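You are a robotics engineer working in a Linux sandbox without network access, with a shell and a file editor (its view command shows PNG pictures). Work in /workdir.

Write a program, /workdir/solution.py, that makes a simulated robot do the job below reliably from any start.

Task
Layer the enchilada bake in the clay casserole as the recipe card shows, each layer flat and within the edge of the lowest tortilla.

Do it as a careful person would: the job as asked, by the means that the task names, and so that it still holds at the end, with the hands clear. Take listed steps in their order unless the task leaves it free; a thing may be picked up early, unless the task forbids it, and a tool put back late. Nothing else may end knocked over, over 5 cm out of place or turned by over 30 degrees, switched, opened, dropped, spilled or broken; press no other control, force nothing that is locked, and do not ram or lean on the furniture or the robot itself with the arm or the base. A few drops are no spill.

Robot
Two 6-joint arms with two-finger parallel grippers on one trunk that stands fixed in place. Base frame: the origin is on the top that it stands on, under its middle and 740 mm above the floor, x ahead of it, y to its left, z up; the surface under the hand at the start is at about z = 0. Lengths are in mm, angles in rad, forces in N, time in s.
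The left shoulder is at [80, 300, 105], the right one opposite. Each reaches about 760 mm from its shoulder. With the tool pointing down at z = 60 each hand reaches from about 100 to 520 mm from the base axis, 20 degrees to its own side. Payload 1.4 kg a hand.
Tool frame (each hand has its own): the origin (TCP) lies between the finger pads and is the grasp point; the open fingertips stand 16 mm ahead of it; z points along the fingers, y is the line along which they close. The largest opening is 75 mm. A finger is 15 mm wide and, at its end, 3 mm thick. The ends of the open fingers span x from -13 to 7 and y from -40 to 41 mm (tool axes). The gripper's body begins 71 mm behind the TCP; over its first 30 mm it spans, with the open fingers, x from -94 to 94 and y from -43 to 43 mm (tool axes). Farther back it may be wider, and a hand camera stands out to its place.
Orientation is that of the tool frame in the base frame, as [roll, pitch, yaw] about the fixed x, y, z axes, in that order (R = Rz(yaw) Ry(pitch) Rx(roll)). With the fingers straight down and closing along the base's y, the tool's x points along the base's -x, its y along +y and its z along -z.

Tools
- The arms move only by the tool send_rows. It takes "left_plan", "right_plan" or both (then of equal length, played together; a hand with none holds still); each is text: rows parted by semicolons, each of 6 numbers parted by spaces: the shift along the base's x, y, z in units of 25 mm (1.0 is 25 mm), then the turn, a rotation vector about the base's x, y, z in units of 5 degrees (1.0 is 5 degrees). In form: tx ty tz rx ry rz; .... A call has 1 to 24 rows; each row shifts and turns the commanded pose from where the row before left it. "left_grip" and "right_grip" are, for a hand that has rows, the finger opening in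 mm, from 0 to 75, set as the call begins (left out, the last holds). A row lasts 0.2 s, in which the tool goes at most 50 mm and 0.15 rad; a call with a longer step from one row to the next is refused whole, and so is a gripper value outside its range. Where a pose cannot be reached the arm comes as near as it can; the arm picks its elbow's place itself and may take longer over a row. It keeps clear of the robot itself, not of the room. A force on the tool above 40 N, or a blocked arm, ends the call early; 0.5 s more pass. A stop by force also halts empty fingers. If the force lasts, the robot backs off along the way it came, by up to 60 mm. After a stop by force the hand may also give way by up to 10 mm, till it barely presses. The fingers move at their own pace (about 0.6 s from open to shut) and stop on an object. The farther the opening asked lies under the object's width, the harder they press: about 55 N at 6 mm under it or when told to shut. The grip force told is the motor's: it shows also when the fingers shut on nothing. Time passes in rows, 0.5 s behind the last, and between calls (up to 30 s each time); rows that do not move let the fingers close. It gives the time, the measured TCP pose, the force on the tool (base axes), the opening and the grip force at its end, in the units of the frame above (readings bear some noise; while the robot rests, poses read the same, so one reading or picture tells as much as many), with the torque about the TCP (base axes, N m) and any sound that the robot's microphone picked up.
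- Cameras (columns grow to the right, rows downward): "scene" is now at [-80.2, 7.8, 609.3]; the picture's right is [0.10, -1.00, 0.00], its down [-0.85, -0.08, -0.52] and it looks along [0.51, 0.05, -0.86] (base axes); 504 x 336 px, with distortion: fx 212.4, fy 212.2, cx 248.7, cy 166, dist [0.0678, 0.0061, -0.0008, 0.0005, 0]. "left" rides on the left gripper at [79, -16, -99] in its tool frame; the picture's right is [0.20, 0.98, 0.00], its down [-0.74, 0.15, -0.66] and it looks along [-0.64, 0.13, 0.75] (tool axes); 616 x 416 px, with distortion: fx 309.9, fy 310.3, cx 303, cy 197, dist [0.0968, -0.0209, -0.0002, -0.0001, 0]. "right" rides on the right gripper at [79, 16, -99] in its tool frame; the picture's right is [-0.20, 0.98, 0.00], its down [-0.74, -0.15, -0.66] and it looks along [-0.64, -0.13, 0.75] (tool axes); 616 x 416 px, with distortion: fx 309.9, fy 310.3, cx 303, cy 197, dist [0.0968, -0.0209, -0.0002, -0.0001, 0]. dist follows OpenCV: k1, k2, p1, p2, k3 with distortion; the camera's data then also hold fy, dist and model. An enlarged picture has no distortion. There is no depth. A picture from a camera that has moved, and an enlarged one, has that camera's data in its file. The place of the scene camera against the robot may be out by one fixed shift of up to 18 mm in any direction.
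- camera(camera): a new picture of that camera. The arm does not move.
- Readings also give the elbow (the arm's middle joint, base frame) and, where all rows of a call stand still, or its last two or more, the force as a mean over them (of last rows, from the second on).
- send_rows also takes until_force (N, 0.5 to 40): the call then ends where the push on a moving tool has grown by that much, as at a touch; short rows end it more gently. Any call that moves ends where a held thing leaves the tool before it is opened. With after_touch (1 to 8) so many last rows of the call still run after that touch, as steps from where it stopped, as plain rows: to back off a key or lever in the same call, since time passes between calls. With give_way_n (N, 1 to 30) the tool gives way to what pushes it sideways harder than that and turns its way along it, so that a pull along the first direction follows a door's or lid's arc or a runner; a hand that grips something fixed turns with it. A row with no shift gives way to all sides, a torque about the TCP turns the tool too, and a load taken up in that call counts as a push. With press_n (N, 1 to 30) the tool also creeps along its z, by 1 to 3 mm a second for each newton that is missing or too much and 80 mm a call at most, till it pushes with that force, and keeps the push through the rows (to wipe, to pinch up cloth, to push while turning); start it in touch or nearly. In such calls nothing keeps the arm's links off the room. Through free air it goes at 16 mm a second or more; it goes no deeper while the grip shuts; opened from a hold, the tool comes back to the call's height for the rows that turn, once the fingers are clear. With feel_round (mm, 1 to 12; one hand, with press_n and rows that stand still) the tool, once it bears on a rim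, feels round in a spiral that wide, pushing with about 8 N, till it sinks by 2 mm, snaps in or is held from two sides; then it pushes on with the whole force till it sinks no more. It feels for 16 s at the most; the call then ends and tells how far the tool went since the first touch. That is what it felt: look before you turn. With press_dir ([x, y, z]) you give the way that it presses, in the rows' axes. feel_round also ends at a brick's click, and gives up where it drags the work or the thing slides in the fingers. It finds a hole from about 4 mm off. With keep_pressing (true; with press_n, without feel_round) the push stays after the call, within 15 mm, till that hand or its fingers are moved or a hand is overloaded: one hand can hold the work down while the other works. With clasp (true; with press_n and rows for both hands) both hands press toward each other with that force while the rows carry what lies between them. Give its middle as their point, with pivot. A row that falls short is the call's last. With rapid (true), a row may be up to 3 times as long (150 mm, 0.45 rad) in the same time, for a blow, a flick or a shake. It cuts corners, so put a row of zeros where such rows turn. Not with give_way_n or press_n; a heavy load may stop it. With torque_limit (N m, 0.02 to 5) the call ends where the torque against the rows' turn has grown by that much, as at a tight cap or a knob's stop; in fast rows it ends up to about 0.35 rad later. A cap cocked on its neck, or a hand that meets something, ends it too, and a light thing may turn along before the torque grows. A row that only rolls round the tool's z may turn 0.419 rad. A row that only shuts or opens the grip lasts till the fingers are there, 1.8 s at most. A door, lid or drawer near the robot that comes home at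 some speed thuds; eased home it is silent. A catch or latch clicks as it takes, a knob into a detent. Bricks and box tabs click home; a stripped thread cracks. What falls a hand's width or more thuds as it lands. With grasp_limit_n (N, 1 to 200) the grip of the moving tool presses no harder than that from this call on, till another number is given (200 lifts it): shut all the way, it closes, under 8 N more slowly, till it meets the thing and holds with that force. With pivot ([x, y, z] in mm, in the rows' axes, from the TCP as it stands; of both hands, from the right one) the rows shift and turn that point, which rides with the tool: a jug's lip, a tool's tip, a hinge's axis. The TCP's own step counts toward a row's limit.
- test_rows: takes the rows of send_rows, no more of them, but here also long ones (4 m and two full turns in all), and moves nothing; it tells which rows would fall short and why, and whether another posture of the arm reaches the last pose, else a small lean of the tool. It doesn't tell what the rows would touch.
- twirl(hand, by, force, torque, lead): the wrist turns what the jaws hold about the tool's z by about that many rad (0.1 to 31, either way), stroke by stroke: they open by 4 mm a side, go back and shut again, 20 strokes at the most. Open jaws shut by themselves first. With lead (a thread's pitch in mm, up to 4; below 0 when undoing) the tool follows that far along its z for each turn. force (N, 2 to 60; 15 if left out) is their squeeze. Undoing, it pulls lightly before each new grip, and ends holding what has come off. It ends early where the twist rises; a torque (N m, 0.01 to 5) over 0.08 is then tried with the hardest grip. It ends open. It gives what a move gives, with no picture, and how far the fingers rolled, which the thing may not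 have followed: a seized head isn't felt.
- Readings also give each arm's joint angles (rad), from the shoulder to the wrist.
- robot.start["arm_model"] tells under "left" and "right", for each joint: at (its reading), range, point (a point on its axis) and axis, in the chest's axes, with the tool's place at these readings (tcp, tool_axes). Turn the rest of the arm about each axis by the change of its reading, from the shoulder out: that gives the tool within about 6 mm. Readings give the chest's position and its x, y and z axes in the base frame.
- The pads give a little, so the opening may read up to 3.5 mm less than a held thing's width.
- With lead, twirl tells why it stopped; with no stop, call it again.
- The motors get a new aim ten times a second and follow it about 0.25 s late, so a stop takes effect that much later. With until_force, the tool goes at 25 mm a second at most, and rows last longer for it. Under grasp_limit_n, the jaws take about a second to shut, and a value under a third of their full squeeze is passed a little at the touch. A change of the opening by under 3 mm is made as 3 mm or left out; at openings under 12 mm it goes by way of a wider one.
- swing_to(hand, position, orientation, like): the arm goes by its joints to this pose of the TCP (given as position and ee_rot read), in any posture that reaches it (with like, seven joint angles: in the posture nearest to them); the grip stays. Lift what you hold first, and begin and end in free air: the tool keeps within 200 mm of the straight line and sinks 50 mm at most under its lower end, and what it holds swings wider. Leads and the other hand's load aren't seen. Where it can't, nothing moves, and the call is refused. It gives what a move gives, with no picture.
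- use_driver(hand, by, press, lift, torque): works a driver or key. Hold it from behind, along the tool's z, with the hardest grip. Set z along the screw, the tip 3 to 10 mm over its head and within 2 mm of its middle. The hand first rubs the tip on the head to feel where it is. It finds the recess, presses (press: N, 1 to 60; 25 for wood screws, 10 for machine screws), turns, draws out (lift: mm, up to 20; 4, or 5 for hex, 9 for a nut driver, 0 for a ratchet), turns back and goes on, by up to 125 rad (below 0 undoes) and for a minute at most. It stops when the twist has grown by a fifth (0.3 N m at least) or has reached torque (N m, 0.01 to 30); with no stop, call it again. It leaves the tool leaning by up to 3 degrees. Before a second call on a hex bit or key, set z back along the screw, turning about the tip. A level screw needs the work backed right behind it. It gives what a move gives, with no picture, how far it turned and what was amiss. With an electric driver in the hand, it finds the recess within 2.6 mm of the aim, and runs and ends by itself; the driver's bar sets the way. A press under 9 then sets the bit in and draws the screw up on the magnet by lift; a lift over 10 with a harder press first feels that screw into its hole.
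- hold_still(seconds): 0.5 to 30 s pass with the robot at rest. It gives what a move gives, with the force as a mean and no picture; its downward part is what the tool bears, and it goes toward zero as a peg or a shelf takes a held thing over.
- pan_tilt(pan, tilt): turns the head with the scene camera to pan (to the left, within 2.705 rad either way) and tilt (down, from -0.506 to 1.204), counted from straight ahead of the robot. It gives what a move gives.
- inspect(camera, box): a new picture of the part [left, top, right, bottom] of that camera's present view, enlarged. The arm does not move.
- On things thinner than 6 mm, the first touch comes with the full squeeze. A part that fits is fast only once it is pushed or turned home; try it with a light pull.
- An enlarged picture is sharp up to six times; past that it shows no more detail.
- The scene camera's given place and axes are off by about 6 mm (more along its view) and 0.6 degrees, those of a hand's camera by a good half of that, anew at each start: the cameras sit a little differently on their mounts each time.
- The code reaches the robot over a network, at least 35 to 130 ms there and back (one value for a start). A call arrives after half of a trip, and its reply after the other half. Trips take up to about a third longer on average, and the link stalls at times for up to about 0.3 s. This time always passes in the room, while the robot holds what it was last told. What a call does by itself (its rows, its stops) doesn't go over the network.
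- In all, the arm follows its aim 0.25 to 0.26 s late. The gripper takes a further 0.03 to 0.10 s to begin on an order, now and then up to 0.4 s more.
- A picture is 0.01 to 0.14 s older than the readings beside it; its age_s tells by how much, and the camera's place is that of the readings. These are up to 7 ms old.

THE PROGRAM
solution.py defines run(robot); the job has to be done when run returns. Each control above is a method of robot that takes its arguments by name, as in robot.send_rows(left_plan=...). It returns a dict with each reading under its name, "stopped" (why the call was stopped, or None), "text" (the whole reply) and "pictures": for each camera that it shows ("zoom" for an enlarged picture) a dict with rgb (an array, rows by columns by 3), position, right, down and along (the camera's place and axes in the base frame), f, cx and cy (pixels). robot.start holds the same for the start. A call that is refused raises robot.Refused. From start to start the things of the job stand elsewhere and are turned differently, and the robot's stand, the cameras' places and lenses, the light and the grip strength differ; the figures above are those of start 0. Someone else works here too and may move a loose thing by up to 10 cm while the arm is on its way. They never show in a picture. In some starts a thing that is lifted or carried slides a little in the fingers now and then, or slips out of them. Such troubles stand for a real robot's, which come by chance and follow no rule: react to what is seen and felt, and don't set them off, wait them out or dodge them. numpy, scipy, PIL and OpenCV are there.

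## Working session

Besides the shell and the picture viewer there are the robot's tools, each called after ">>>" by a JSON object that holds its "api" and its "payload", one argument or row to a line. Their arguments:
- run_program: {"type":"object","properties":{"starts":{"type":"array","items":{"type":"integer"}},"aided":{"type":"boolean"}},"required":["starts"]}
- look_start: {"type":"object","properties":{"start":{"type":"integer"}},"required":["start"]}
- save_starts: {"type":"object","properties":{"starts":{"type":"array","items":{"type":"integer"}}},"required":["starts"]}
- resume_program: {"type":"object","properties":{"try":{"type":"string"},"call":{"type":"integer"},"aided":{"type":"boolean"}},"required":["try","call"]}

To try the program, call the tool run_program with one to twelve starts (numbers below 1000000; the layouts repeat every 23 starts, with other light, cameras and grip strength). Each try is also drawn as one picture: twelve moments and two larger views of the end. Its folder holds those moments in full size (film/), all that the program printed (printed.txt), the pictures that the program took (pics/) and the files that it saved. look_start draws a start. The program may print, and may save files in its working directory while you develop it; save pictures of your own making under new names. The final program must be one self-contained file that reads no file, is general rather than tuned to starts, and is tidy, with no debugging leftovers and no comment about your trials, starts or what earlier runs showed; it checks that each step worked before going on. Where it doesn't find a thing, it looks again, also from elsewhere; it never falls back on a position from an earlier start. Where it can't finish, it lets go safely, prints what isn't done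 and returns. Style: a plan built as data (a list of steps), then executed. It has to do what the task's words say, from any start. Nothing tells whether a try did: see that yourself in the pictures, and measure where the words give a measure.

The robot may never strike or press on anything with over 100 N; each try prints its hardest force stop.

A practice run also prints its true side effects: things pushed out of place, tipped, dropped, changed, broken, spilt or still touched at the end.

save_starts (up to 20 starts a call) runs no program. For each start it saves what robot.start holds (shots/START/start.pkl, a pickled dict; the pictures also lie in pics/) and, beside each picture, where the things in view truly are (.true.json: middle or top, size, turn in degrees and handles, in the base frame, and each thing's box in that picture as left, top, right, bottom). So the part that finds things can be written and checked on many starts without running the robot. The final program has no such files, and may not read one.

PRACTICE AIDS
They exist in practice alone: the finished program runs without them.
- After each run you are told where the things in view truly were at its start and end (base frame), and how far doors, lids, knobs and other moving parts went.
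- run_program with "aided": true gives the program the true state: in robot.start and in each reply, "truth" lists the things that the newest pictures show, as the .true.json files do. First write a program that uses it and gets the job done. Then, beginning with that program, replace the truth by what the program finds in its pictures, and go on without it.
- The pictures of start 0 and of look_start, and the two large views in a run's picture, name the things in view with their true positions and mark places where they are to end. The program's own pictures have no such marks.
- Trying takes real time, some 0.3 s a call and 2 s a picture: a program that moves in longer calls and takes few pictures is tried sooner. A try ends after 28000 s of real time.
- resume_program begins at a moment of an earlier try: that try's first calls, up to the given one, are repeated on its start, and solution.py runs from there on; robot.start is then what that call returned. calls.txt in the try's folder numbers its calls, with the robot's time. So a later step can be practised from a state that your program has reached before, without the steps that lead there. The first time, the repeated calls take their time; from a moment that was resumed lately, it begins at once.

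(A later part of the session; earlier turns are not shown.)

>>> {"api": "run_program", "payload": {
  "starts": [69,70,71,72,73,74,75,76,77,78,79,91]
}}

```text
start 69: the program ran to its end; ended at 1307 s after 621 calls; force stops 0; side effects: bake mushroom is still touched; picture: runs/027_start69/film.png
truly, at the start (base frame, mm): sauced tortilla middle [258.0, 362.0, 19.0], its own corners [[303.0, 310.0, 18.0], [311.0, 406.0, 19.0], [214.0, 415.0, 19.0], [206.0, 317.0, 19.0]], 100% lying open; sauced tortilla middle [273.0, 527.0, 19.0], its own corners [[338.0, 505.0, 19.0], [295.0, 592.0, 19.0], [207.0, 550.0, 19.0], [250.0, 461.0, 19.0]], 100% lying open; sauced tortilla middle [413.0, 432.0, 19.0], its own corners [[481.0, 447.0, 19.0], [399.0, 499.0, 19.0], [347.0, 418.0, 19.0], [428.0, 364.0, 19.0]], 100% lying open; cheese slice middle [282.0, -118.0, 19.0], its own corners [[313.0, -165.0, 19.0], [328.0, -87.0, 19.0], [251.0, -72.0, 19.0], [235.0, -150.0, 19.0]], 100% lying open; cheese slice middle [256.0, -248.0, 19.0], its own corners [[303.0, -278.0, 19.0], [285.0, -201.0, 19.0], [208.0, -218.0, 19.0], [225.0, -296.0, 19.0]], 100% lying open; mushroom slice middle [544.0, -336.0, 13.0], turned 103.0 degrees; mushroom slice middle [414.0, -219.0, 13.0], turned -90.0 degrees; mushroom slice middle [414.0, -299.0, 13.0], turned -83.0 degrees; onion slice middle [511.0, -141.0, 13.0], turned -139.0 degrees; onion slice middle [596.0, -124.0, 5.0], turned 88.0 degrees; onion slice middle [498.0, -63.0, 5.0], turned -70.0 degrees; jalapeno ring middle [436.0, -59.0, 5.0], turned 172.0 degrees; jalapeno ring middle [622.0, -341.0, 5.0], turned 172.0 degrees; jalapeno ring middle [487.0, -208.0, 13.0], turned -179.0 degrees; clay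 casserole middle [352.0, 129.0, 22.0], turned -96.0 degrees; filling board middle [471.0, -219.0, 4.0], turned -90.0 degrees
truly, at the end (base frame, mm): sauced tortilla middle [273.0, 527.0, 19.0], its own corners [[338.0, 505.0, 19.0], [295.0, 592.0, 19.0], [207.0, 550.0, 19.0], [250.0, 461.0, 19.0]], 100% lying open; sauced tortilla middle [413.0, 432.0, 19.0], its own corners [[481.0, 447.0, 19.0], [399.0, 499.0, 19.0], [347.0, 418.0, 19.0], [428.0, 364.0, 19.0]], 100% lying open; cheese slice middle [354.0, 119.0, 10.0], its own corners [[298.0, 111.0, 10.0], [361.0, 63.0, 10.0], [409.0, 126.0, 10.0], [346.0, 174.0, 11.0]], 100% lying open; cheese slice middle [256.0, -248.0, 19.0], its own corners [[303.0, -278.0, 19.0], [286.0, -201.0, 19.0], [208.0, -218.0, 19.0], [226.0, -295.0, 19.0]], 100% lying open; cheese slice middle [230.0, -377.0, 19.0], its own corners [[286.0, -385.0, 19.0], [238.0, -322.0, 19.0], [175.0, -369.0, 19.0], [221.0, -433.0, 19.0]], 100% lying open; mushroom slice middle [264.0, -375.0, 161.0], turned 137.0 degrees; mushroom slice middle [381.0, 121.0, 16.0], turned -47.0 degrees; mushroom slice middle [331.0, 98.0, 16.0], turned -35.0 degrees; onion slice middle [509.0, -140.0, 13.0], turned -140.0 degrees; onion slice middle [596.0, -124.0, 5.0], turned 88.0 degrees; jalapeno ring middle [622.0, -341.0, 5.0], turned 172.0 degrees; jalapeno ring middle [484.0, -207.0, 13.0], turned 180.0 degrees; clay casserole middle [352.0, 129.0, 22.0], turned -96.0 degrees; square slatted rack middle [339.0, 439.0, 9.0], turned -95.0 degrees; long slatted rack middle [256.0, -248.0, 9.0], turned -101.0 degrees; filling board middle [468.0, -217.0, 4.0], turned -91.0 degrees
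layer 3, mushroom slice 3 of 3: stopped in row 5 (right hand): the held thing left the tool; the commanded pose is now the measured one
layer 3, mushroom slice 3 of 3: the mushroom slice is not where it was
layer 3, mushroom slice 3 of 3: the mushroom slice is not where it was
layer 3, mushroom slice 3 of 3: no mushroom slice is to be seen
layer 3, mushroom slice 3 of 3: the mushroom slice is not where it was
layer 3, mushroom slice 3 of 3: no mushroom slice is to be seen
layer 3, mushroom slice 3 of 3: no mushroom slice is to be seen
layer 3, mushroom slice 3 of 3: no mushroom slice is to be seen
Not done: layer 3, mushroom slice 3 of 3; check layer 3; layer 4, tortilla 1 of 1; check layer 4; layer 5, cheese slice 1 of 1; check layer 5; layer 6, onion slice 1 of 3; layer 6, onion slice 2 of 3; layer 6, onion slice 3 of 3; check layer 6; layer 7, tortilla 1 of 1; check layer 7; layer 8, cheese slice 1 of 1; check layer 8; layer 9, jalapeno ring 1 of 3; layer 9, jalapeno ring 2 of 3; layer 9, jalapeno ring 3 of 3; check layer 9

start 70: the program ran to its end; ended at 781 s after 454 calls; force stops 0; side effects: none; picture: runs/027_start70/film.png
truly, at the start (base frame, mm): sauced tortilla middle [287.0, 246.0, 19.0], its own corners [[344.0, 208.0, 18.0], [325.0, 303.0, 19.0], [229.0, 284.0, 19.0], [249.0, 188.0, 19.0]], 100% lying open; sauced tortilla middle [253.0, 408.0, 19.0], its own corners [[322.0, 405.0, 19.0], [256.0, 476.0, 19.0], [184.0, 411.0, 19.0], [251.0, 338.0, 19.0]], 100% lying open; sauced tortilla middle [415.0, 357.0, 19.0], its own corners [[477.0, 390.0, 19.0], [382.0, 416.0, 19.0], [356.0, 324.0, 19.0], [449.0, 295.0, 19.0]], 100% lying open; cheese slice middle [222.0, -195.0, 19.0], its own corners [[259.0, -238.0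, 19.0], [264.0, -159.0, 19.0], [185.0, -153.0, 19.0], [180.0, -232.0, 19.0]], 100% lying open; cheese slice middle [213.0, -327.0, 19.0], its own corners [[263.0, -351.0, 19.0], [236.0, -277.0, 19.0], [162.0, -303.0, 19.0], [188.0, -378.0, 19.0]], 100% lying open; cheese slice middle [203.0, -459.0, 19.0], its own corners [[260.0, -460.0, 19.0], [204.0, -403.0, 19.0], [148.0, -458.0, 19.0], [202.0, -515.0, 19.0]], 100% lying open; mushroom slice middle [490.0, -79.0, 5.0], turned 143.0 degrees; mushroom slice middle [406.0, -265.0, 13.0], turned -119.0 degrees; mushroom slice middle [527.0, -517.0, 5.0], turned 32.0 degrees; onion slice middle [444.0, -200.0, 13.0], turned 30.0 degrees; onion slice middle [634.0, -253.0, 5.0], turned 106.0 degrees; onion slice middle [410.0, -401.0, 13.0], turned -137.0 degrees; jalapeno ring middle [651.0, -343.0, 5.0], turned -22.0 degrees; jalapeno ring middle [597.0, -478.0, 5.0], turned 107.0 degrees; jalapeno ring middle [563.0, -321.0, 11.0], turned 77.0 degrees; clay casserole middle [284.0, 20.0, 22.0], turned -93.0 degrees
truly, at the end (base frame, mm): sauced tortilla middle [288.0, 23.0, 34.0], its own corners [[319.0, 82.0, 25.0], [228.0, 54.0, 34.0], [256.0, -39.0, 34.0], [349.0, -10.0, 32.0]], 100% lying open; sauced tortilla middle [286.0, 20.0, 8.0], its own corners [[299.0, -48.0, 8.0], [353.0, 32.0, 8.0], [273.0, 87.0, 10.0], [217.0, 6.0, 8.0]], 100% lying open; sauced tortilla middle [287.0, 24.0, 19.0], its own corners [[352.0, -1.0, 20.0], [311.0, 86.0, 10.0], [225.0, 50.0, 13.0], [261.0, -40.0, 20.0]], 100% lying open; cheese slice middle [289.0, 20.0, 24.0], its own corners [[237.0, 2.0, 23.0], [307.0, -33.0, 21.0], [343.0, 38.0, 23.0], [271.0, 73.0, 24.0]], 100% lying open; cheese slice middle [288.0, 29.0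, 38.0], its own corners [[236.0, 8.0, 37.0], [309.0, -22.0, 38.0], [340.0, 50.0, 36.0], [267.0, 81.0, 38.0]], 100% lying open; jalapeno ring middle [269.0, -4.0, 45.0], turned 129.0 degrees; clay casserole middle [284.0, 20.0, 22.0], turned -93.0 degrees; long slatted rack middle [210.0, -327.0, 9.0], turned -94.0 degrees; square slatted rack middle [342.0, 337.0, 9.0], turned -78.0 degrees; filling board middle [472.0, -319.0, 4.0], turned -90.0 degrees
The bake is layered.

start 71: the program ran to its end; ended at 876 s after 492 calls; force stops 0; side effects: none; picture: runs/027_start71/film.png
truly, at the start (base frame, mm): sauced tortilla middle [237.0, 381.0, 19.0], its own corners [[286.0, 332.0, 18.0], [286.0, 429.0, 19.0], [188.0, 430.0, 19.0], [189.0, 332.0, 19.0]], 100% lying open; sauced tortilla middle [237.0, 547.0, 19.0], its own corners [[304.0, 530.0, 19.0], [254.0, 613.0, 19.0], [170.0, 564.0, 19.0], [221.0, 479.0, 19.0]], 100% lying open; sauced tortilla middle [385.0, 464.0, 19.0], its own corners [[452.0, 484.0, 19.0], [366.0, 529.0, 19.0], [320.0, 444.0, 19.0], [406.0, 397.0, 19.0]], 100% lying open; cheese slice middle [248.0, -117.0, 19.0], its own corners [[291.0, -153.0, 19.0], [284.0, -75.0, 19.0], [205.0, -81.0, 19.0], [212.0, -160.0, 19.0]], 100% lying open; cheese slice middle [259.0, -249.0, 19.0], its own corners [[313.0, -264.0, 19.0], [275.0, -196.0, 19.0], [205.0, -233.0, 19.0], [243.0, -303.0, 19.0]], 100% lying open; cheese slice middle [270.0, -380.0, 19.0], its own corners [[327.0, -372.0, 19.0], [263.0, -326.0, 19.0], [216.0, -388.0, 19.0], [278.0, -436.0, 19.0]], 100% lying open; mushroom slice middle [424.0, -320.0, 13.0], turned -73.0 degrees; mushroom slice middle [463.0, 76.0, 5.0], turned -72.0 degrees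; mushroom slice middle [682.0, -308.0, 5.0], turned -97.0 degrees; onion slice middle [569.0, -408.0, 5.0], turned -52.0 degrees; onion slice middle [477.0, -427.0, 5.0], turned -39.0 degrees; onion slice middle [477.0, -123.0, 13.0], turned -175.0 degrees; jalapeno ring middle [620.0, -206.0, 5.0], turned 156.0 degrees; jalapeno ring middle [489.0, -54.0, 5.0], turned 111.0 degrees; jalapeno ring middle [697.0, -238.0, 5.0], turned -71.0 degrees; clay casserole middle [305.0, 124.0, 22.0], turned 8.0 degrees
truly, at the end (base frame, mm): sauced tortilla middle [301.0, 120.0, 8.0], its own corners [[300.0, 189.0, 8.0], [232.0, 120.0, 8.0], [302.0, 51.0, 8.0], [370.0, 121.0, 8.0]], 100% lying open; sauced tortilla middle [300.0, 116.0, 34.0], its own corners [[342.0, 64.0, 25.0], [354.0, 158.0, 33.0], [258.0, 170.0, 34.0], [246.0, 73.0, 34.0]], 100% lying open; sauced tortilla middle [302.0, 126.0, 18.0], its own corners [[363.0, 92.0, 16.0], [335.0, 183.0, 8.0], [244.0, 159.0, 16.0], [268.0, 65.0, 20.0]], 100% lying open; cheese slice middle [299.0, 131.0, 38.0], its own corners [[346.0, 160.0, 36.0], [270.0, 178.0, 37.0], [252.0, 101.0, 37.0], [329.0, 83.0, 38.0]], 100% lying open; cheese slice middle [306.0, 117.0, 23.0], its own corners [[329.0, 169.0, 21.0], [256.0, 139.0, 23.0], [283.0, 67.0, 24.0], [358.0, 94.0, 21.0]], 100% lying open; jalapeno ring middle [334.0, 122.0, 45.0], turned -159.0 degrees; jalapeno ring middle [285.0, 94.0, 45.0], turned 171.0 degrees; jalapeno ring middle [287.0, 151.0, 44.0], turned -36.0 degrees; clay casserole middle [305.0, 124.0, 22.0], turned 8.0 degrees; square slatted rack middle [313.0, 464.0, 9.0], turned -90.0 degrees; long slatted rack middle [259.0, -249.0, 9.0], turned -85.0 degrees; filling board middle [471.0, -219.0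, 4.0], turned -90.0 degrees
layer 3, mushroom slice 1 of 3: the mushroom slice has been moved
The bake is layered.

start 72: the program ran to its end; ended at 893 s after 495 calls; force stops 0; side effects: none; picture: runs/027_start72/film.png
truly, at the start (base frame, mm): sauced tortilla middle [245.0, 19.0, 19.0], its own corners [[301.0, -21.0, 18.0], [284.0, 75.0, 19.0], [188.0, 59.0, 19.0], [205.0, -38.0, 19.0]], 100% lying open; sauced tortilla middle [217.0, 182.0, 19.0], its own corners [[285.0, 177.0, 19.0], [222.0, 250.0, 19.0], [148.0, 187.0, 19.0], [212.0, 113.0, 19.0]], 100% lying open; sauced tortilla middle [377.0, 125.0, 19.0], its own corners [[439.0, 157.0, 19.0], [346.0, 186.0, 19.0], [316.0, 95.0, 19.0], [408.0, 63.0, 19.0]], 100% lying open; cheese slice middle [155.0, -436.0, 19.0], its own corners [[185.0, -483.0, 19.0], [202.0, -406.0, 19.0], [125.0, -389.0, 19.0], [108.0, -467.0, 19.0]], 100% lying open; cheese slice middle [127.0, -565.0, 19.0], its own corners [[174.0, -596.0, 19.0], [157.0, -519.0, 19.0], [80.0, -534.0, 19.0], [96.0, -613.0, 19.0]], 100% lying open; cheese slice middle [99.0, -694.0, 19.0], its own corners [[155.0, -703.0, 19.0], [108.0, -640.0, 19.0], [45.0, -685.0, 19.0], [90.0, -750.0, 19.0]], 100% lying open; mushroom slice middle [422.0, -748.0, 5.0], turned -170.0 degrees; mushroom slice middle [611.0, -557.0, 5.0], turned -108.0 degrees; mushroom slice middle [487.0, -560.0, 13.0], turned -158.0 degrees; onion slice middle [467.0, -618.0, 13.0], turned -9.0 degrees; onion slice middle [304.0, -752.0, 5.0], turned -101.0 degrees; onion slice middle [362.0, -583.0, 13.0], turned -33.0 degrees; jalapeno ring middle [423.0, -372.0, 5.0], turned 113.0 degrees; jalapeno ring middle [609.0, -460.0, 5.0], turned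 -85.0 degrees; jalapeno ring middle [496.0, -675.0, 13.0], turned -140.0 degrees; clay casserole middle [252.0, -216.0, 22.0], turned -92.0 degrees
truly, at the end (base frame, mm): sauced tortilla middle [255.0, -217.0, 8.0], its own corners [[316.0, -247.0, 8.0], [285.0, -155.0, 8.0], [193.0, -186.0, 8.0], [224.0, -279.0, 8.0]], 100% lying open; sauced tortilla middle [246.0, -217.0, 19.0], its own corners [[220.0, -279.0, 10.0], [308.0, -244.0, 22.0], [272.0, -153.0, 21.0], [184.0, -192.0, 8.0]], 100% lying open; sauced tortilla middle [257.0, -217.0, 34.0], its own corners [[305.0, -267.0, 32.0], [305.0, -170.0, 29.0], [211.0, -169.0, 27.0], [207.0, -265.0, 33.0]], 100% lying open; cheese slice middle [250.0, -213.0, 37.0], its own corners [[289.0, -174.0, 36.0], [211.0, -174.0, 32.0], [210.0, -253.0, 38.0], [290.0, -253.0, 39.0]], 100% lying open; jalapeno ring middle [255.0, -183.0, 45.0], turned 118.0 degrees; jalapeno ring middle [224.0, -230.0, 44.0], turned -53.0 degrees; jalapeno ring middle [284.0, -235.0, 45.0], turned -131.0 degrees; clay casserole middle [252.0, -216.0, 22.0], turned -92.0 degrees; long slatted rack middle [131.0, -570.0, 9.0], turned -102.0 degrees; filling board middle [421.0, -569.0, 4.0], turned -90.0 degrees; square slatted rack middle [303.0, 116.0, 9.0], turned -81.0 degrees
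layer 1, tortilla 1 of 1: there is no room to take the tortilla
layer 3, mushroom slice 1 of 3: the fingers missed the mushroom slice
The bake is layered.

start 73: the program ran to its end; ended at 775 s after 449 calls; force stops 0; side effects: none; picture: runs/027_start73/film.png
truly, at the start (base frame, mm): sauced tortilla middle [292.0, 360.0, 19.0], its own corners [[347.0, 319.0, 18.0], [333.0, 415.0, 19.0], [236.0, 402.0, 19.0], [250.0, 305.0, 19.0]], 100% lying open; sauced tortilla middle [269.0, 525.0, 19.0], its own corners [[337.0, 517.0, 19.0], [276.0, 592.0, 19.0], [200.0, 532.0, 19.0], [261.0, 455.0, 19.0]], 100% lying open; sauced tortilla middle [427.0, 463.0, 19.0], its own corners [[490.0, 493.0, 19.0], [398.0, 525.0, 19.0], [365.0, 434.0, 19.0], [456.0, 400.0, 19.0]], 100% lying open; cheese slice middle [237.0, -86.0, 19.0], its own corners [[275.0, -127.0, 19.0], [278.0, -48.0, 19.0], [199.0, -44.0, 19.0], [196.0, -124.0, 19.0]], 100% lying open; cheese slice middle [231.0, -218.0, 19.0], its own corners [[283.0, -240.0, 19.0], [253.0, -167.0, 19.0], [180.0, -195.0, 19.0], [209.0, -270.0, 19.0]], 100% lying open; cheese slice middle [226.0, -350.0, 19.0], its own corners [[283.0, -349.0, 19.0], [225.0, -294.0, 19.0], [171.0, -350.0, 19.0], [226.0, -406.0, 19.0]], 100% lying open; mushroom slice middle [402.0, -103.0, 13.0], turned -39.0 degrees; mushroom slice middle [420.0, 67.0, 5.0], turned -170.0 degrees; mushroom slice middle [429.0, -192.0, 13.0], turned 125.0 degrees; onion slice middle [544.0, -323.0, 13.0], turned -137.0 degrees; onion slice middle [399.0, -2.0, 5.0], turned -20.0 degrees; onion slice middle [612.0, -166.0, 5.0], turned -122.0 degrees; jalapeno ring middle [613.0, -111.0, 5.0], turned 179.0 degrees; jalapeno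 ring middle [416.0, -402.0, 5.0], turned -12.0 degrees; jalapeno ring middle [546.0, -383.0, 5.0], turned -127.0 degrees; clay casserole middle [276.0, 140.0, 22.0], turned -91.0 degrees
truly, at the end (base frame, mm): sauced tortilla middle [272.0, 137.0, 8.0], its own corners [[274.0, 68.0, 8.0], [340.0, 139.0, 8.0], [269.0, 206.0, 8.0], [203.0, 135.0, 8.0]], 100% lying open; sauced tortilla middle [270.0, 136.0, 19.0], its own corners [[293.0, 73.0, 13.0], [333.0, 160.0, 20.0], [245.0, 200.0, 20.0], [206.0, 111.0, 10.0]], 100% lying open; sauced tortilla middle [274.0, 137.0, 33.0], its own corners [[338.0, 117.0, 21.0], [295.0, 200.0, 28.0], [210.0, 158.0, 33.0], [253.0, 70.0, 33.0]], 100% lying open; cheese slice middle [267.0, 138.0, 38.0], its own corners [[240.0, 88.0, 40.0], [316.0, 112.0, 36.0], [294.0, 186.0, 36.0], [217.0, 165.0, 38.0]], 100% lying open; jalapeno ring middle [307.0, 142.0, 45.0], turned -172.0 degrees; jalapeno ring middle [257.0, 107.0, 45.0], turned 58.0 degrees; jalapeno ring middle [253.0, 164.0, 45.0], turned -49.0 degrees; clay casserole middle [276.0, 140.0, 22.0], turned -91.0 degrees; square slatted rack middle [354.0, 453.0, 9.0], turned -82.0 degrees; long slatted rack middle [231.0, -218.0, 9.0], turned -92.0 degrees; filling board middle [471.0, -219.0, 4.0], turned -90.0 degrees
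The bake is layered.

start 74: the program ran to its end; ended at 787 s after 438 calls; force stops 0; side effects: none; picture: runs/027_start74/film.png
truly, at the start (base frame, mm): sauced tortilla middle [233.0, 364.0, 19.0], its own corners [[275.0, 310.0, 18.0], [288.0, 407.0, 19.0], [191.0, 419.0, 19.0], [179.0, 322.0, 19.0]], 100% lying open; sauced tortilla middle [254.0, 529.0, 19.0], its own corners [[318.0, 504.0, 19.0], [279.0, 593.0, 19.0], [189.0, 554.0, 19.0], [229.0, 464.0, 19.0]], 100% lying open; sauced tortilla middle [391.0, 428.0, 19.0], its own corners [[459.0, 440.0, 19.0], [379.0, 495.0, 19.0], [324.0, 417.0, 19.0], [402.0, 359.0, 19.0]], 100% lying open; cheese slice middle [223.0, -76.0, 19.0], its own corners [[267.0, -109.0, 19.0], [256.0, -31.0, 19.0], [178.0, -42.0, 19.0], [189.0, -121.0, 19.0]], 100% lying open; cheese slice middle [241.0, -207.0, 19.0], its own corners [[295.0, -219.0, 19.0], [253.0, -153.0, 19.0], [186.0, -194.0, 19.0], [228.0, -262.0, 19.0]], 100% lying open; cheese slice middle [260.0, -337.0, 19.0], its own corners [[315.0, -326.0, 19.0], [249.0, -283.0, 19.0], [205.0, -348.0, 19.0], [270.0, -393.0, 19.0]], 100% lying open; mushroom slice middle [456.0, -140.0, 13.0], turned 132.0 degrees; mushroom slice middle [541.0, -303.0, 13.0], turned 151.0 degrees; mushroom slice middle [621.0, -233.0, 5.0], turned 110.0 degrees; onion slice middle [397.0, -317.0, 13.0], turned 38.0 degrees; onion slice middle [391.0, -48.0, 5.0], turned -44.0 degrees; onion slice middle [488.0, -414.0, 5.0], turned -14.0 degrees; jalapeno ring middle [495.0, -15.0, 5.0], turned -86.0 degrees; jalapeno ring middle [480.0, -68.0, 5.0], turned -84.0 degrees; jalapeno ring middle [454.0, -341.0, 13.0], turned -58.0 degrees; clay casserole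 middle [298.0, 135.0, 22.0], turned -95.0 degrees
truly, at the end (base frame, mm): sauced tortilla middle [295.0, 132.0, 8.0], its own corners [[289.0, 201.0, 8.0], [227.0, 126.0, 8.0], [302.0, 63.0, 8.0], [364.0, 139.0, 8.0]], 100% lying open; sauced tortilla middle [295.0, 129.0, 34.0], its own corners [[338.0, 78.0, 27.0], [347.0, 172.0, 32.0], [250.0, 182.0, 35.0], [241.0, 85.0, 32.0]], 100% lying open; sauced tortilla middle [297.0, 133.0, 19.0], its own corners [[365.0, 117.0, 18.0], [312.0, 198.0, 10.0], [232.0, 149.0, 16.0], [281.0, 66.0, 18.0]], 100% lying open; cheese slice middle [296.0, 132.0, 38.0], its own corners [[260.0, 88.0, 40.0], [338.0, 96.0, 37.0], [332.0, 174.0, 36.0], [253.0, 168.0, 38.0]], 100% lying open; jalapeno ring middle [279.0, 162.0, 44.0], turned -36.0 degrees; jalapeno ring middle [328.0, 134.0, 45.0], turned -40.0 degrees; jalapeno ring middle [280.0, 103.0, 45.0], turned 87.0 degrees; clay casserole middle [298.0, 135.0, 22.0], turned -95.0 degrees; square slatted rack middle [322.0, 439.0, 9.0], turned -98.0 degrees; long slatted rack middle [241.0, -207.0, 9.0], turned -82.0 degrees; filling board middle [471.0, -219.0, 4.0], turned -90.0 degrees
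The bake is layered.

start 75: the program ran to its end; ended at 749 s after 435 calls; force stops 0; side effects: none; picture: runs/027_start75/film.png
truly, at the start (base frame, mm): sauced tortilla middle [272.0, 386.0, 19.0], its own corners [[323.0, 340.0, 18.0], [317.0, 437.0, 19.0], [219.0, 431.0, 19.0], [226.0, 334.0, 19.0]], 100% lying open; sauced tortilla middle [261.0, 551.0, 19.0], its own corners [[328.0, 539.0, 19.0], [273.0, 618.0, 19.0], [192.0, 564.0, 19.0], [248.0, 483.0, 19.0]], 100% lying open; sauced tortilla middle [414.0, 478.0, 19.0], its own corners [[479.0, 503.0, 19.0], [390.0, 542.0, 19.0], [350.0, 454.0, 19.0], [439.0, 413.0, 19.0]], 100% lying open; cheese slice middle [219.0, -84.0, 19.0], its own corners [[265.0, -116.0, 19.0], [251.0, -38.0, 19.0], [173.0, -51.0, 19.0], [187.0, -130.0, 19.0]], 100% lying open; cheese slice middle [242.0, -214.0, 19.0], its own corners [[297.0, -224.0, 19.0], [252.0, -159.0, 19.0], [187.0, -203.0, 19.0], [231.0, -269.0, 19.0]], 100% lying open; cheese slice middle [265.0, -344.0, 19.0], its own corners [[320.0, -331.0, 19.0], [252.0, -290.0, 19.0], [211.0, -356.0, 19.0], [278.0, -399.0, 19.0]], 100% lying open; mushroom slice middle [407.0, -307.0, 13.0], turned -113.0 degrees; mushroom slice middle [400.0, -77.0, 5.0], turned -130.0 degrees; mushroom slice middle [517.0, -404.0, 5.0], turned -180.0 degrees; onion slice middle [621.0, -225.0, 5.0], turned 169.0 degrees; onion slice middle [431.0, -211.0, 13.0], turned -7.0 degrees; onion slice middle [540.0, -144.0, 13.0], turned 98.0 degrees; jalapeno ring middle [586.0, -404.0, 5.0], turned -101.0 degrees; jalapeno ring middle [494.0, -10.0, 5.0], turned 7.0 degrees; jalapeno ring middle [437.0, 2.0, 5.0], turned 132.0 degrees; clay casserole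 middle [292.0, 139.0, 22.0], turned -86.0 degrees
truly, at the end (base frame, mm): sauced tortilla middle [283.0, 134.0, 19.0], its own corners [[262.0, 69.0, 20.0], [347.0, 114.0, 17.0], [303.0, 200.0, 16.0], [217.0, 155.0, 11.0]], 100% lying open; sauced tortilla middle [290.0, 136.0, 34.0], its own corners [[358.0, 118.0, 33.0], [307.0, 201.0, 28.0], [225.0, 153.0, 31.0], [273.0, 68.0, 34.0]], 100% lying open; cheese slice middle [291.0, 135.0, 38.0], its own corners [[270.0, 84.0, 39.0], [342.0, 113.0, 38.0], [313.0, 187.0, 36.0], [239.0, 157.0, 37.0]], 100% lying open; jalapeno ring middle [272.0, 163.0, 45.0], turned -26.0 degrees; jalapeno ring middle [322.0, 137.0, 45.0], turned 51.0 degrees; jalapeno ring middle [275.0, 109.0, 45.0], turned 147.0 degrees; clay casserole middle [292.0, 139.0, 22.0], turned -86.0 degrees; square slatted rack middle [342.0, 474.0, 9.0], turned -86.0 degrees; long slatted rack middle [242.0, -214.0, 9.0], turned -80.0 degrees; filling board middle [473.0, -228.0, 4.0], turned -90.0 degrees
The bake is layered.

start 76: the program ran to its end; ended at 807 s after 470 calls; force stops 0; side effects: none; picture: runs/027_start76/film.png
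truly, at the start (base frame, mm): sauced tortilla middle [287.0, 370.0, 19.0], its own corners [[333.0, 320.0, 18.0], [337.0, 417.0, 19.0], [240.0, 421.0, 19.0], [236.0, 323.0, 19.0]], 100% lying open; sauced tortilla middle [294.0, 536.0, 19.0], its own corners [[360.0, 517.0, 19.0], [313.0, 602.0, 19.0], [227.0, 556.0, 19.0], [274.0, 469.0, 19.0]], 100% lying open; sauced tortilla middle [438.0, 447.0, 19.0], its own corners [[506.0, 465.0, 19.0], [421.0, 513.0, 19.0], [372.0, 430.0, 19.0], [456.0, 379.0, 19.0]], 100% lying open; cheese slice middle [277.0, -101.0, 19.0], its own corners [[308.0, -147.0, 19.0], [322.0, -69.0, 19.0], [245.0, -55.0, 19.0], [230.0, -133.0, 19.0]], 100% lying open; cheese slice middle [253.0, -231.0, 19.0], its own corners [[301.0, -260.0, 19.0], [282.0, -183.0, 19.0], [205.0, -202.0, 19.0], [224.0, -279.0, 19.0]], 100% lying open; cheese slice middle [230.0, -361.0, 19.0], its own corners [[286.0, -368.0, 19.0], [237.0, -306.0, 19.0], [175.0, -354.0, 19.0], [223.0, -417.0, 19.0]], 100% lying open; mushroom slice middle [409.0, -328.0, 13.0], turned 93.0 degrees; mushroom slice middle [473.0, -11.0, 5.0], turned -142.0 degrees; mushroom slice middle [486.0, -230.0, 13.0], turned -35.0 degrees; onion slice middle [467.0, 117.0, 5.0], turned -111.0 degrees; onion slice middle [554.0, -164.0, 13.0], turned 167.0 degrees; onion slice middle [695.0, -259.0, 5.0], turned 71.0 degrees; jalapeno ring middle [477.0, -389.0, 5.0], turned 115.0 degrees; jalapeno ring middle [635.0, -268.0, 5.0], turned 15.0 degrees; clay casserole middle [279.0, 139.0, 22.0], turned 177.0 degrees; filling board middle [471.0, -219.0, 4.0], turned -90.0 degrees
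truly, at the end (base frame, mm): sauced tortilla middle [280.0, 141.0, 8.0], its own corners [[293.0, 74.0, 8.0], [348.0, 154.0, 8.0], [267.0, 209.0, 8.0], [212.0, 129.0, 8.0]], 100% lying open; sauced tortilla middle [289.0, 138.0, 19.0], its own corners [[343.0, 99.0, 8.0], [329.0, 191.0, 11.0], [234.0, 179.0, 21.0], [248.0, 82.0, 20.0]], 100% lying open; sauced tortilla middle [287.0, 135.0, 33.0], its own corners [[352.0, 115.0, 24.0], [308.0, 199.0, 32.0], [223.0, 155.0, 34.0], [266.0, 68.0, 32.0]], 100% lying open; cheese slice middle [278.0, 141.0, 24.0], its own corners [[253.0, 91.0, 25.0], [328.0, 117.0, 24.0], [302.0, 192.0, 21.0], [227.0, 166.0, 22.0]], 100% lying open; cheese slice middle [281.0, 143.0, 38.0], its own corners [[249.0, 97.0, 41.0], [327.0, 112.0, 37.0], [313.0, 188.0, 36.0], [235.0, 176.0, 39.0]], 100% lying open; onion slice middle [264.0, 173.0, 30.0], turned -137.0 degrees; jalapeno ring middle [266.0, 116.0, 45.0], turned -180.0 degrees; jalapeno ring middle [313.0, 149.0, 45.0], turned 68.0 degrees; jalapeno ring middle [263.0, 174.0, 44.0], turned -17.0 degrees; clay casserole middle [279.0, 139.0, 22.0], turned 177.0 degrees; long slatted rack middle [253.0, -230.0, 9.0], turned -100.0 degrees; square slatted rack middle [374.0, 449.0, 9.0], turned -94.0 degrees; filling board middle [472.0, -219.0, 4.0], turned -90.0 degrees
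layer 3, mushroom slice 2 of 3: the fingers missed the mushroom slice
The bake is layered.

start 77: the program ran to its end; ended at 645 s after 387 calls; force stops 0; side effects: none; picture: runs/027_start77/film.png
truly, at the start (base frame, mm): sauced tortilla middle [271.0, 275.0, 19.0], its own corners [[316.0, 224.0, 18.0], [323.0, 321.0, 19.0], [225.0, 328.0, 19.0], [219.0, 230.0, 19.0]], 100% lying open; sauced tortilla middle [282.0, 441.0, 19.0], its own corners [[348.0, 420.0, 19.0], [303.0, 506.0, 19.0], [216.0, 462.0, 19.0], [261.0, 375.0, 19.0]], 100% lying open; sauced tortilla middle [424.0, 348.0, 19.0], its own corners [[492.0, 364.0, 19.0], [409.0, 414.0, 19.0], [358.0, 333.0, 19.0], [440.0, 280.0, 19.0]], 100% lying open; cheese slice middle [278.0, -163.0, 19.0], its own corners [[314.0, -205.0, 19.0], [320.0, -127.0, 19.0], [241.0, -121.0, 19.0], [235.0, -200.0, 19.0]], 100% lying open; cheese slice middle [268.0, -295.0, 19.0], its own corners [[319.0, -318.0, 19.0], [292.0, -245.0, 19.0], [217.0, -271.0, 19.0], [244.0, -346.0, 19.0]], 100% lying open; cheese slice middle [259.0, -426.0, 19.0], its own corners [[316.0, -427.0, 19.0], [260.0, -371.0, 19.0], [204.0, -425.0, 19.0], [258.0, -483.0, 19.0]], 100% lying open; mushroom slice middle [416.0, -196.0, 12.0], turned 31.0 degrees; mushroom slice middle [421.0, -133.0, 5.0], turned 75.0 degrees; onion slice middle [635.0, -268.0, 5.0], turned -114.0 degrees; onion slice middle [417.0, -419.0, 13.0], turned 112.0 degrees; onion slice middle [564.0, -304.0, 11.0], turned -142.0 degrees; jalapeno ring middle [624.0, -424.0, 5.0], turned 122.0 degrees; jalapeno ring middle [494.0, -301.0, 13.0], turned -13.0 degrees; jalapeno ring middle [453.0, -500.0, 5.0], turned -6.0 degrees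; clay casserole middle [343.0, 31.0, 22.0], turned -91.0 degrees; square slatted rack middle [350.0, 353.0, 9.0], turned -94.0 degrees
truly, at the end (base frame, mm): sauced tortilla middle [337.0, 26.0, 8.0], its own corners [[362.0, -38.0, 8.0], [401.0, 52.0, 8.0], [311.0, 90.0, 9.0], [272.0, 1.0, 8.0]], 100% lying open; sauced tortilla middle [283.0, 441.0, 19.0], its own corners [[348.0, 420.0, 19.0], [304.0, 506.0, 19.0], [217.0, 462.0, 19.0], [262.0, 375.0, 19.0]], 100% lying open; sauced tortilla middle [335.0, 28.0, 19.0], its own corners [[378.0, -26.0, 17.0], [386.0, 69.0, 10.0], [294.0, 82.0, 17.0], [281.0, -15.0, 18.0]], 100% lying open; cheese slice middle [270.0, -295.0, 19.0], its own corners [[320.0, -318.0, 19.0], [294.0, -245.0, 19.0], [219.0, -270.0, 19.0], [246.0, -346.0, 19.0]], 100% lying open; cheese slice middle [338.0, 28.0, 23.0], its own corners [[365.0, 77.0, 19.0], [290.0, 54.0, 22.0], [312.0, -21.0, 24.0], [388.0, 1.0, 24.0]], 100% lying open; onion slice middle [447.0, -350.0, 19.0], turned 73.0 degrees; onion slice middle [326.0, 59.0, 31.0], turned -156.0 degrees; onion slice middle [313.0, 8.0, 31.0], turned -56.0 degrees; jalapeno ring middle [624.0, -424.0, 5.0], turned 122.0 degrees; jalapeno ring middle [496.0, -300.0, 13.0], turned -13.0 degrees; jalapeno ring middle [453.0, -500.0, 5.0], turned -6.0 degrees; clay casserole middle [343.0, 31.0, 22.0], turned -91.0 degrees; square slatted rack middle [351.0, 353.0, 9.0], turned -94.0 degrees; long slatted rack middle [270.0, -294.0, 9.0], turned -94.0 degrees; filling board middle [473.0, -319.0, 4.0], turned -90.0 degrees
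layer 6, onion slice 3 of 3: there is no room to take the onion slice
layer 6, onion slice 3 of 3: the onion slice has been moved
layer 6, onion slice 3 of 3: stopped in row 11 (right hand): the held thing left the tool; the commanded pose is now the measured one
layer 6, onion slice 3 of 3: there is no room to take the onion slice
layer 6, onion slice 3 of 3: the onion slice is not where it was
layer 6, onion slice 3 of 3: the onion slice is not where it was
layer 6, onion slice 3 of 3: the onion slice has been moved
layer 6, onion slice 3 of 3: there is no room to take the onion slice
Not done: layer 6, onion slice 3 of 3; check layer 6; layer 7, tortilla 1 of 1; check layer 7; layer 8, cheese slice 1 of 1; check layer 8; layer 9, jalapeno ring 1 of 3; layer 9, jalapeno ring 2 of 3; layer 9, jalapeno ring 3 of 3; check layer 9

start 78: the program ran to its end; ended at 765 s after 453 calls; force stops 0; side effects: none; picture: runs/027_start78/film.png
truly, at the start (base frame, mm): sauced tortilla middle [276.0, 382.0, 19.0], its own corners [[326.0, 334.0, 18.0], [324.0, 431.0, 19.0], [226.0, 430.0, 19.0], [228.0, 332.0, 19.0]], 100% lying open; sauced tortilla middle [273.0, 548.0, 19.0], its own corners [[339.0, 533.0, 19.0], [288.0, 614.0, 19.0], [205.0, 563.0, 19.0], [257.0, 480.0, 19.0]], 100% lying open; sauced tortilla middle [422.0, 468.0, 19.0], its own corners [[489.0, 490.0, 19.0], [401.0, 533.0, 19.0], [358.0, 447.0, 19.0], [444.0, 401.0, 19.0]], 100% lying open; cheese slice middle [293.0, -78.0, 19.0], its own corners [[333.0, -117.0, 19.0], [331.0, -38.0, 19.0], [252.0, -39.0, 19.0], [254.0, -119.0, 19.0]], 100% lying open; cheese slice middle [295.0, -210.0, 19.0], its own corners [[348.0, -229.0, 19.0], [314.0, -158.0, 19.0], [242.0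, -191.0, 19.0], [276.0, -264.0, 19.0]], 100% lying open; cheese slice middle [298.0, -342.0, 19.0], its own corners [[354.0, -338.0, 19.0], [294.0, -287.0, 19.0], [243.0, -346.0, 19.0], [302.0, -399.0, 19.0]], 100% lying open; mushroom slice middle [694.0, -117.0, 5.0], turned 120.0 degrees; mushroom slice middle [491.0, -308.0, 13.0], turned 123.0 degrees; mushroom slice middle [526.0, -138.0, 13.0], turned 141.0 degrees; onion slice middle [481.0, -400.0, 5.0], turned -124.0 degrees; onion slice middle [468.0, 43.0, 5.0], turned 27.0 degrees; onion slice middle [629.0, -289.0, 5.0], turned 53.0 degrees; jalapeno ring middle [422.0, -425.0, 5.0], turned -76.0 degrees; jalapeno ring middle [446.0, -42.0, 5.0], turned 36.0 degrees; jalapeno ring middle [530.0, -208.0, 13.0], turned 36.0 degrees; clay casserole middle [310.0, 129.0, 22.0], turned -92.0 degrees
truly, at the end (base frame, mm): sauced tortilla middle [312.0, 122.0, 8.0], its own corners [[314.0, 54.0, 8.0], [380.0, 125.0, 8.0], [309.0, 192.0, 8.0], [242.0, 120.0, 8.0]], 100% lying open; sauced tortilla middle [308.0, 117.0, 19.0], its own corners [[353.0, 68.0, 10.0], [359.0, 162.0, 18.0], [263.0, 169.0, 21.0], [257.0, 71.0, 14.0]], 100% lying open; sauced tortilla middle [314.0, 126.0, 33.0], its own corners [[382.0, 108.0, 31.0], [331.0, 190.0, 26.0], [250.0, 143.0, 27.0], [297.0, 58.0, 33.0]], 100% lying open; cheese slice middle [316.0, 126.0, 38.0], its own corners [[337.0, 178.0, 35.0], [265.0, 146.0, 36.0], [295.0, 74.0, 38.0], [368.0, 104.0, 38.0]], 100% lying open; jalapeno ring middle [294.0, 95.0, 45.0], turned 74.0 degrees; jalapeno ring middle [294.0, 154.0, 45.0], turned 67.0 degrees; jalapeno ring middle [343.0, 125.0, 45.0], turned 80.0 degrees; clay casserole middle [310.0, 129.0, 22.0],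 turned -92.0 degrees; square slatted rack middle [349.0, 466.0, 9.0], turned -89.0 degrees; long slatted rack middle [296.0, -210.0, 9.0], turned -89.0 degrees; filling board middle [472.0, -220.0, 4.0], turned -90.0 degrees
The bake is layered.

start 79: the program ran to its end; ended at 794 s after 449 calls; force stops 0; side effects: none; picture: runs/027_start79/film.png
truly, at the start (base frame, mm): sauced tortilla middle [223.0, 244.0, 19.0], its own corners [[276.0, 199.0, 18.0], [268.0, 296.0, 19.0], [171.0, 289.0, 19.0], [179.0, 191.0, 19.0]], 100% lying open; sauced tortilla middle [210.0, 409.0, 19.0], its own corners [[278.0, 398.0, 19.0], [221.0, 476.0, 19.0], [141.0, 420.0, 19.0], [199.0, 340.0, 19.0]], 100% lying open; sauced tortilla middle [364.0, 339.0, 19.0], its own corners [[429.0, 364.0, 19.0], [339.0, 402.0, 19.0], [301.0, 313.0, 19.0], [390.0, 274.0, 19.0]], 100% lying open; cheese slice middle [221.0, -192.0, 19.0], its own corners [[257.0, -235.0, 19.0], [263.0, -156.0, 19.0], [184.0, -149.0, 19.0], [178.0, -229.0, 19.0]], 100% lying open; cheese slice middle [210.0, -324.0, 19.0], its own corners [[260.0, -348.0, 19.0], [234.0, -274.0, 19.0], [159.0, -299.0, 19.0], [185.0, -375.0, 19.0]], 100% lying open; cheese slice middle [199.0, -455.0, 19.0], its own corners [[256.0, -457.0, 19.0], [201.0, -400.0, 19.0], [144.0, -454.0, 19.0], [198.0, -512.0, 19.0]], 100% lying open; mushroom slice middle [460.0, 33.0, 5.0], turned -78.0 degrees; mushroom slice middle [433.0, -246.0, 13.0], turned -25.0 degrees; mushroom slice middle [646.0, -469.0, 5.0], turned 59.0 degrees; onion slice middle [487.0, -177.0, 5.0], turned -114.0 degrees; onion slice middle [558.0, -387.0, 13.0], turned -61.0 degrees; jalapeno ring middle [464.0, -31.0, 5.0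], turned -62.0 degrees; jalapeno ring middle [434.0, -135.0, 5.0], turned -100.0 degrees; jalapeno ring middle [434.0, -502.0, 5.0], turned 90.0 degrees; clay casserole middle [300.0, 29.0, 22.0], turned -92.0 degrees; square slatted rack middle [290.0, 332.0, 9.0], turned -85.0 degrees
truly, at the end (base frame, mm): sauced tortilla middle [285.0, 28.0, 8.0], its own corners [[324.0, 84.0, 9.0], [229.0, 68.0, 8.0], [245.0, -29.0, 8.0], [341.0, -12.0, 8.0]], 100% lying open; sauced tortilla middle [284.0, 23.0, 34.0], its own corners [[231.0, 67.0, 36.0], [241.0, -29.0, 32.0], [337.0, -20.0, 27.0], [328.0, 76.0, 31.0]], 100% lying open; sauced tortilla middle [285.0, 28.0, 19.0], its own corners [[340.0, -13.0, 13.0], [325.0, 81.0, 11.0], [232.0, 69.0, 17.0], [243.0, -27.0, 21.0]], 100% lying open; cheese slice middle [286.0, 28.0, 24.0], its own corners [[318.0, -17.0, 21.0], [331.0, 60.0, 22.0], [253.0, 74.0, 24.0], [240.0, -5.0, 24.0]], 100% lying open; cheese slice middle [286.0, 31.0, 38.0], its own corners [[235.0, 8.0, 38.0], [309.0, -19.0, 38.0], [337.0, 54.0, 38.0], [263.0, 83.0, 39.0]], 100% lying open; jalapeno ring middle [272.0, 58.0, 45.0], turned 9.0 degrees; jalapeno ring middle [316.0, 23.0, 45.0], turned -73.0 degrees; jalapeno ring middle [263.0, 2.0, 45.0], turned -126.0 degrees; clay casserole middle [300.0, 29.0, 22.0], turned -92.0 degrees; long slatted rack middle [208.0, -325.0, 9.0], turned -95.0 degrees; square slatted rack middle [290.0, 334.0, 9.0], turned -85.0 degrees; filling board middle [471.0, -319.0, 4.0], turned -90.0 degrees
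The bake is layered.

start 91: the program ran to its end; ended at 794 s after 456 calls; force stops 0; side effects: none; picture: runs/027_start91/film.png
truly, at the start (base frame, mm): sauced tortilla middle [243.0, 331.0, 19.0], its own corners [[295.0, 287.0, 18.0], [288.0, 383.0, 19.0], [191.0, 377.0, 19.0], [198.0, 279.0, 19.0]], 100% lying open; sauced tortilla middle [231.0, 497.0, 19.0], its own corners [[299.0, 485.0, 19.0], [243.0, 564.0, 19.0], [163.0, 509.0, 19.0], [219.0, 428.0, 19.0]], 100% lying open; sauced tortilla middle [385.0, 425.0, 19.0], its own corners [[450.0, 450.0, 19.0], [360.0, 488.0, 19.0], [322.0, 400.0, 19.0], [410.0, 360.0, 19.0]], 100% lying open; cheese slice middle [255.0, -78.0, 19.0], its own corners [[288.0, -124.0, 19.0], [300.0, -46.0, 19.0], [222.0, -33.0, 19.0], [210.0, -111.0, 19.0]], 100% lying open; cheese slice middle [234.0, -209.0, 19.0], its own corners [[282.0, -237.0, 19.0], [262.0, -161.0, 19.0], [186.0, -181.0, 19.0], [206.0, -258.0, 19.0]], 100% lying open; cheese slice middle [213.0, -339.0, 19.0], its own corners [[270.0, -345.0, 19.0], [219.0, -284.0, 19.0], [159.0, -333.0, 19.0], [207.0, -396.0, 19.0]], 100% lying open; mushroom slice middle [529.0, -398.0, 5.0], turned -121.0 degrees; mushroom slice middle [401.0, -321.0, 13.0], turned 30.0 degrees; mushroom slice middle [447.0, 57.0, 5.0], turned -92.0 degrees; onion slice middle [480.0, -176.0, 13.0], turned 49.0 degrees; onion slice middle [637.0, -159.0, 5.0], turned -179.0 degrees; onion slice middle [408.0, -113.0, 13.0], turned -101.0 degrees; jalapeno ring middle [461.0, -285.0, 13.0], turned -124.0 degrees; jalapeno ring middle [525.0, -279.0, 13.0], turned -113.0 degrees; jalapeno ring middle [636.0, -245.0, 5.0], turned 33.0 degrees; clay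 casserole middle [295.0, 127.0, 22.0], turned -89.0 degrees
truly, at the end (base frame, mm): sauced tortilla middle [298.0, 133.0, 8.0], its own corners [[280.0, 199.0, 10.0], [232.0, 115.0, 8.0], [317.0, 66.0, 8.0], [365.0, 152.0, 8.0]], 100% lying open; sauced tortilla middle [301.0, 134.0, 34.0], its own corners [[349.0, 86.0, 28.0], [349.0, 181.0, 29.0], [253.0, 183.0, 36.0], [252.0, 85.0, 32.0]], 100% lying open; sauced tortilla middle [301.0, 133.0, 19.0], its own corners [[367.0, 112.0, 19.0], [320.0, 196.0, 10.0], [237.0, 153.0, 15.0], [280.0, 67.0, 20.0]], 100% lying open; cheese slice middle [302.0, 131.0, 38.0], its own corners [[264.0, 89.0, 40.0], [343.0, 94.0, 36.0], [339.0, 172.0, 36.0], [260.0, 170.0, 39.0]], 100% lying open; jalapeno ring middle [282.0, 107.0, 45.0], turned -65.0 degrees; jalapeno ring middle [282.0, 163.0, 45.0], turned -40.0 degrees; jalapeno ring middle [332.0, 138.0, 45.0], turned 82.0 degrees; clay casserole middle [295.0, 127.0, 22.0], turned -89.0 degrees; square slatted rack middle [311.0, 420.0, 9.0], turned -86.0 degrees; long slatted rack middle [236.0, -208.0, 9.0], turned -99.0 degrees; filling board middle [471.0, -219.0, 4.0], turned -90.0 degrees
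layer 3, mushroom slice 3 of 3: the fingers missed the mushroom slice
The bake is layered.
```

View /workdir/runs/027_start69/film.png

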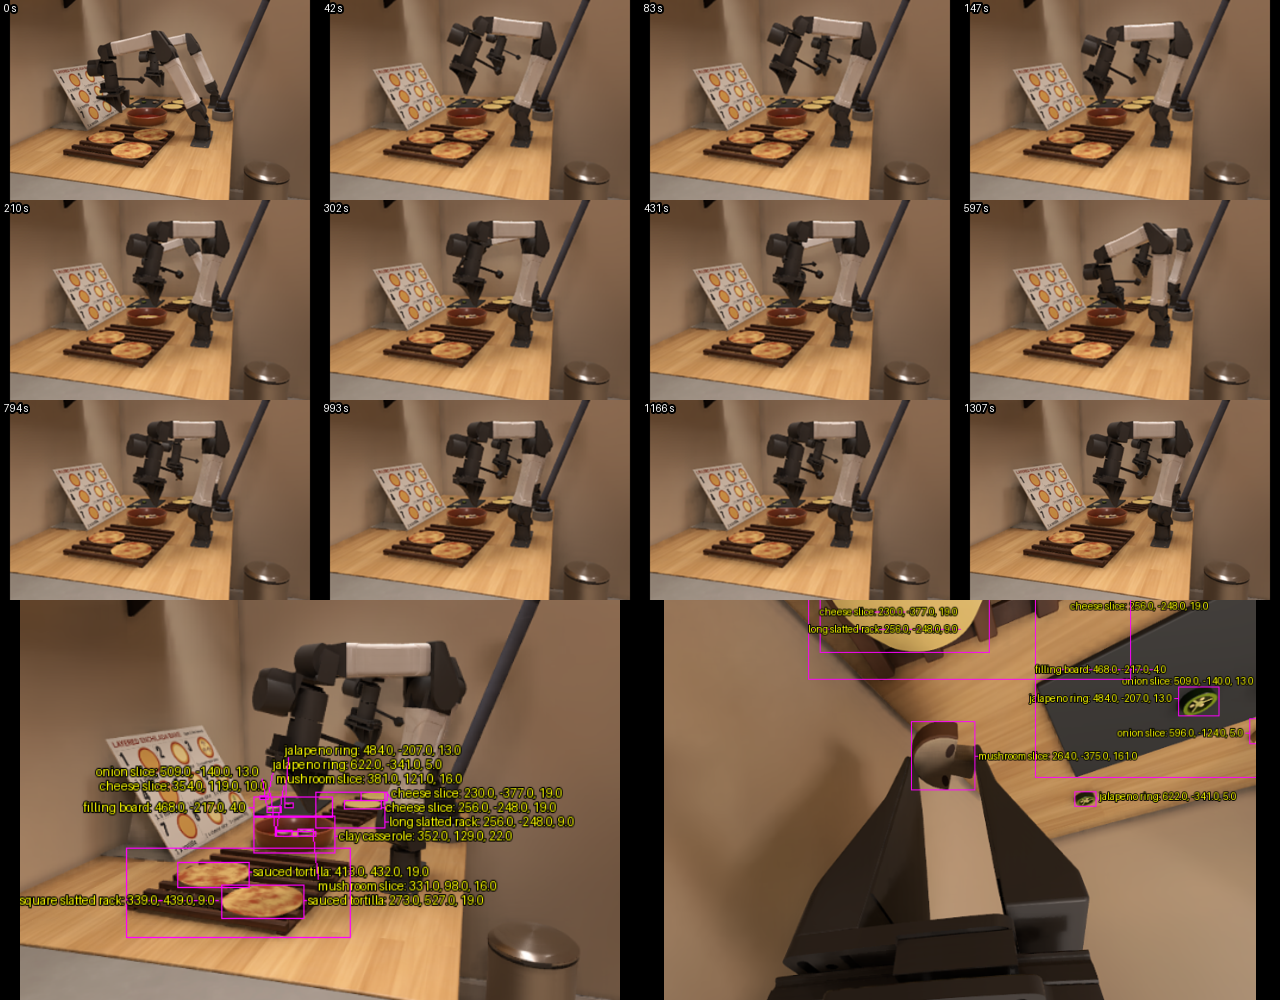

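```bash
cd /workdir; ls runs/027_start69 runs/027_start69/pics | head -30; ls runs/027_start69/pics | wc -l; head -c 1500 runs/027_start69/calls.txt; echo; grep -n "left the tool" runs/027_start69/calls.txt | cut -c1-300; cat dev/mont2.py
```

```text
runs/027_start69:
calls.txt
film
film.png
pics
printed.txt
solution.py

runs/027_start69/pics:
000_left.json
000_left.png
000_right.json
000_right.png
000_scene.json
000_scene.png
003_left.json
003_left.png
007_left.json
007_left.png
010_left.json
010_left.png
015_left.json
015_left.png
019_left.json
019_left.png
023_left.json
023_left.png
026_left.json
026_left.png
029_left.json
330
1 1.8 s send_rows
2 2.5 s send_rows
3 2.6 s camera
4 5.6 s send_rows
5 6.4 s send_rows
6 6.5 s camera
7 9.2 s send_rows
8 10.0 s send_rows
9 10.0 s camera
10 15.4 s send_rows
11 17.5 s send_rows
12 18.3 s send_rows
13 18.4 s camera
14 21.3 s send_rows
15 22.1 s send_rows
16 22.1 s camera
17 25.7 s send_rows
18 26.5 s send_rows
19 26.5 s camera
20 28.3 s send_rows
21 29.1 s send_rows
22 29.1 s camera
23 30.5 s send_rows
24 31.2 s send_rows
25 31.3 s camera
26 33.5 s send_rows
27 34.2 s send_rows
28 34.3 s camera
29 41.6 s send_rows
30 42.4 s send_rows
31 42.4 s camera
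32 45.4 s send_rows
33 46.1 s send_rows
34 46.2 s camera
35 49.2 s send_rows
36 49.9 s send_rows
37 50.0 s camera
38 55.3 s send_rows
39 57.5 s send_rows
40 58.2 s send_rows
41 58.3 s camera
42 61.3 s send_rows
43 62.0 s send_rows
44 62.1 s camera
45 65.7 s send_rows
46 66.4 s send_rows
47 66.5 s camera
48 68.2 s send_rows
49 69.0 s send_rows
50 69.0 s camera
51 70.6 s send_rows
52 71.4 s send_rows
53 71.4 s camera
54 73.6 s send_rows
55 74.4 s send_rows
56 74.4 s camera
57 82.5 s send_rows
58 85.1 s send_rows
59 85.8 s send_rows
60 85.9 s camera
61 89.2 s send_rows
62 90.0 s send_rows
63 90.1 s camera
64 94.8 s send_rows
65 96.0 s send_rows
66 96.8 s send_rows
67 96.8 s camera
68 98.3 s send_rows
69 99.7 s send_rows
70 101.0 s send_rows
71 102.6 s send_rows
72 103.9 s send_rows
73 105.1 s send_rows
74 105.8 s send_rows
75 105.9 s camera
76 109.2 s send_rows
77 115.0 s send_rows
78 120.3 s send_rows
79 121.5 s se
"""Montage of some pictures of a try: folder, columns, scale, picture numbers."""
import sys,glob
from PIL import Image,ImageDraw
d,W,s=sys.argv[1],int(sys.argv[2]),float(sys.argv[3]); w,h=int(616*s),int(416*s)
fs=[glob.glob(f'/workdir/runs/{d}/pics/{int(n):03d}_*.png')[0] for n in sys.argv[4:]]
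M=Image.new('RGB',(w*W,h*((len(fs)+W-1)//W)))
for i,f in enumerate(fs):
    t=Image.open(f).convert('RGB').resize((w,h),Image.LANCZOS); ImageDraw.Draw(t).text((3,3),f.split('/')[-1][:-4],fill=(255,255,0)); M.paste(t,(w*(i%W),h*(i//W)))
M.save('/workdir/tmp/z1.png')
```

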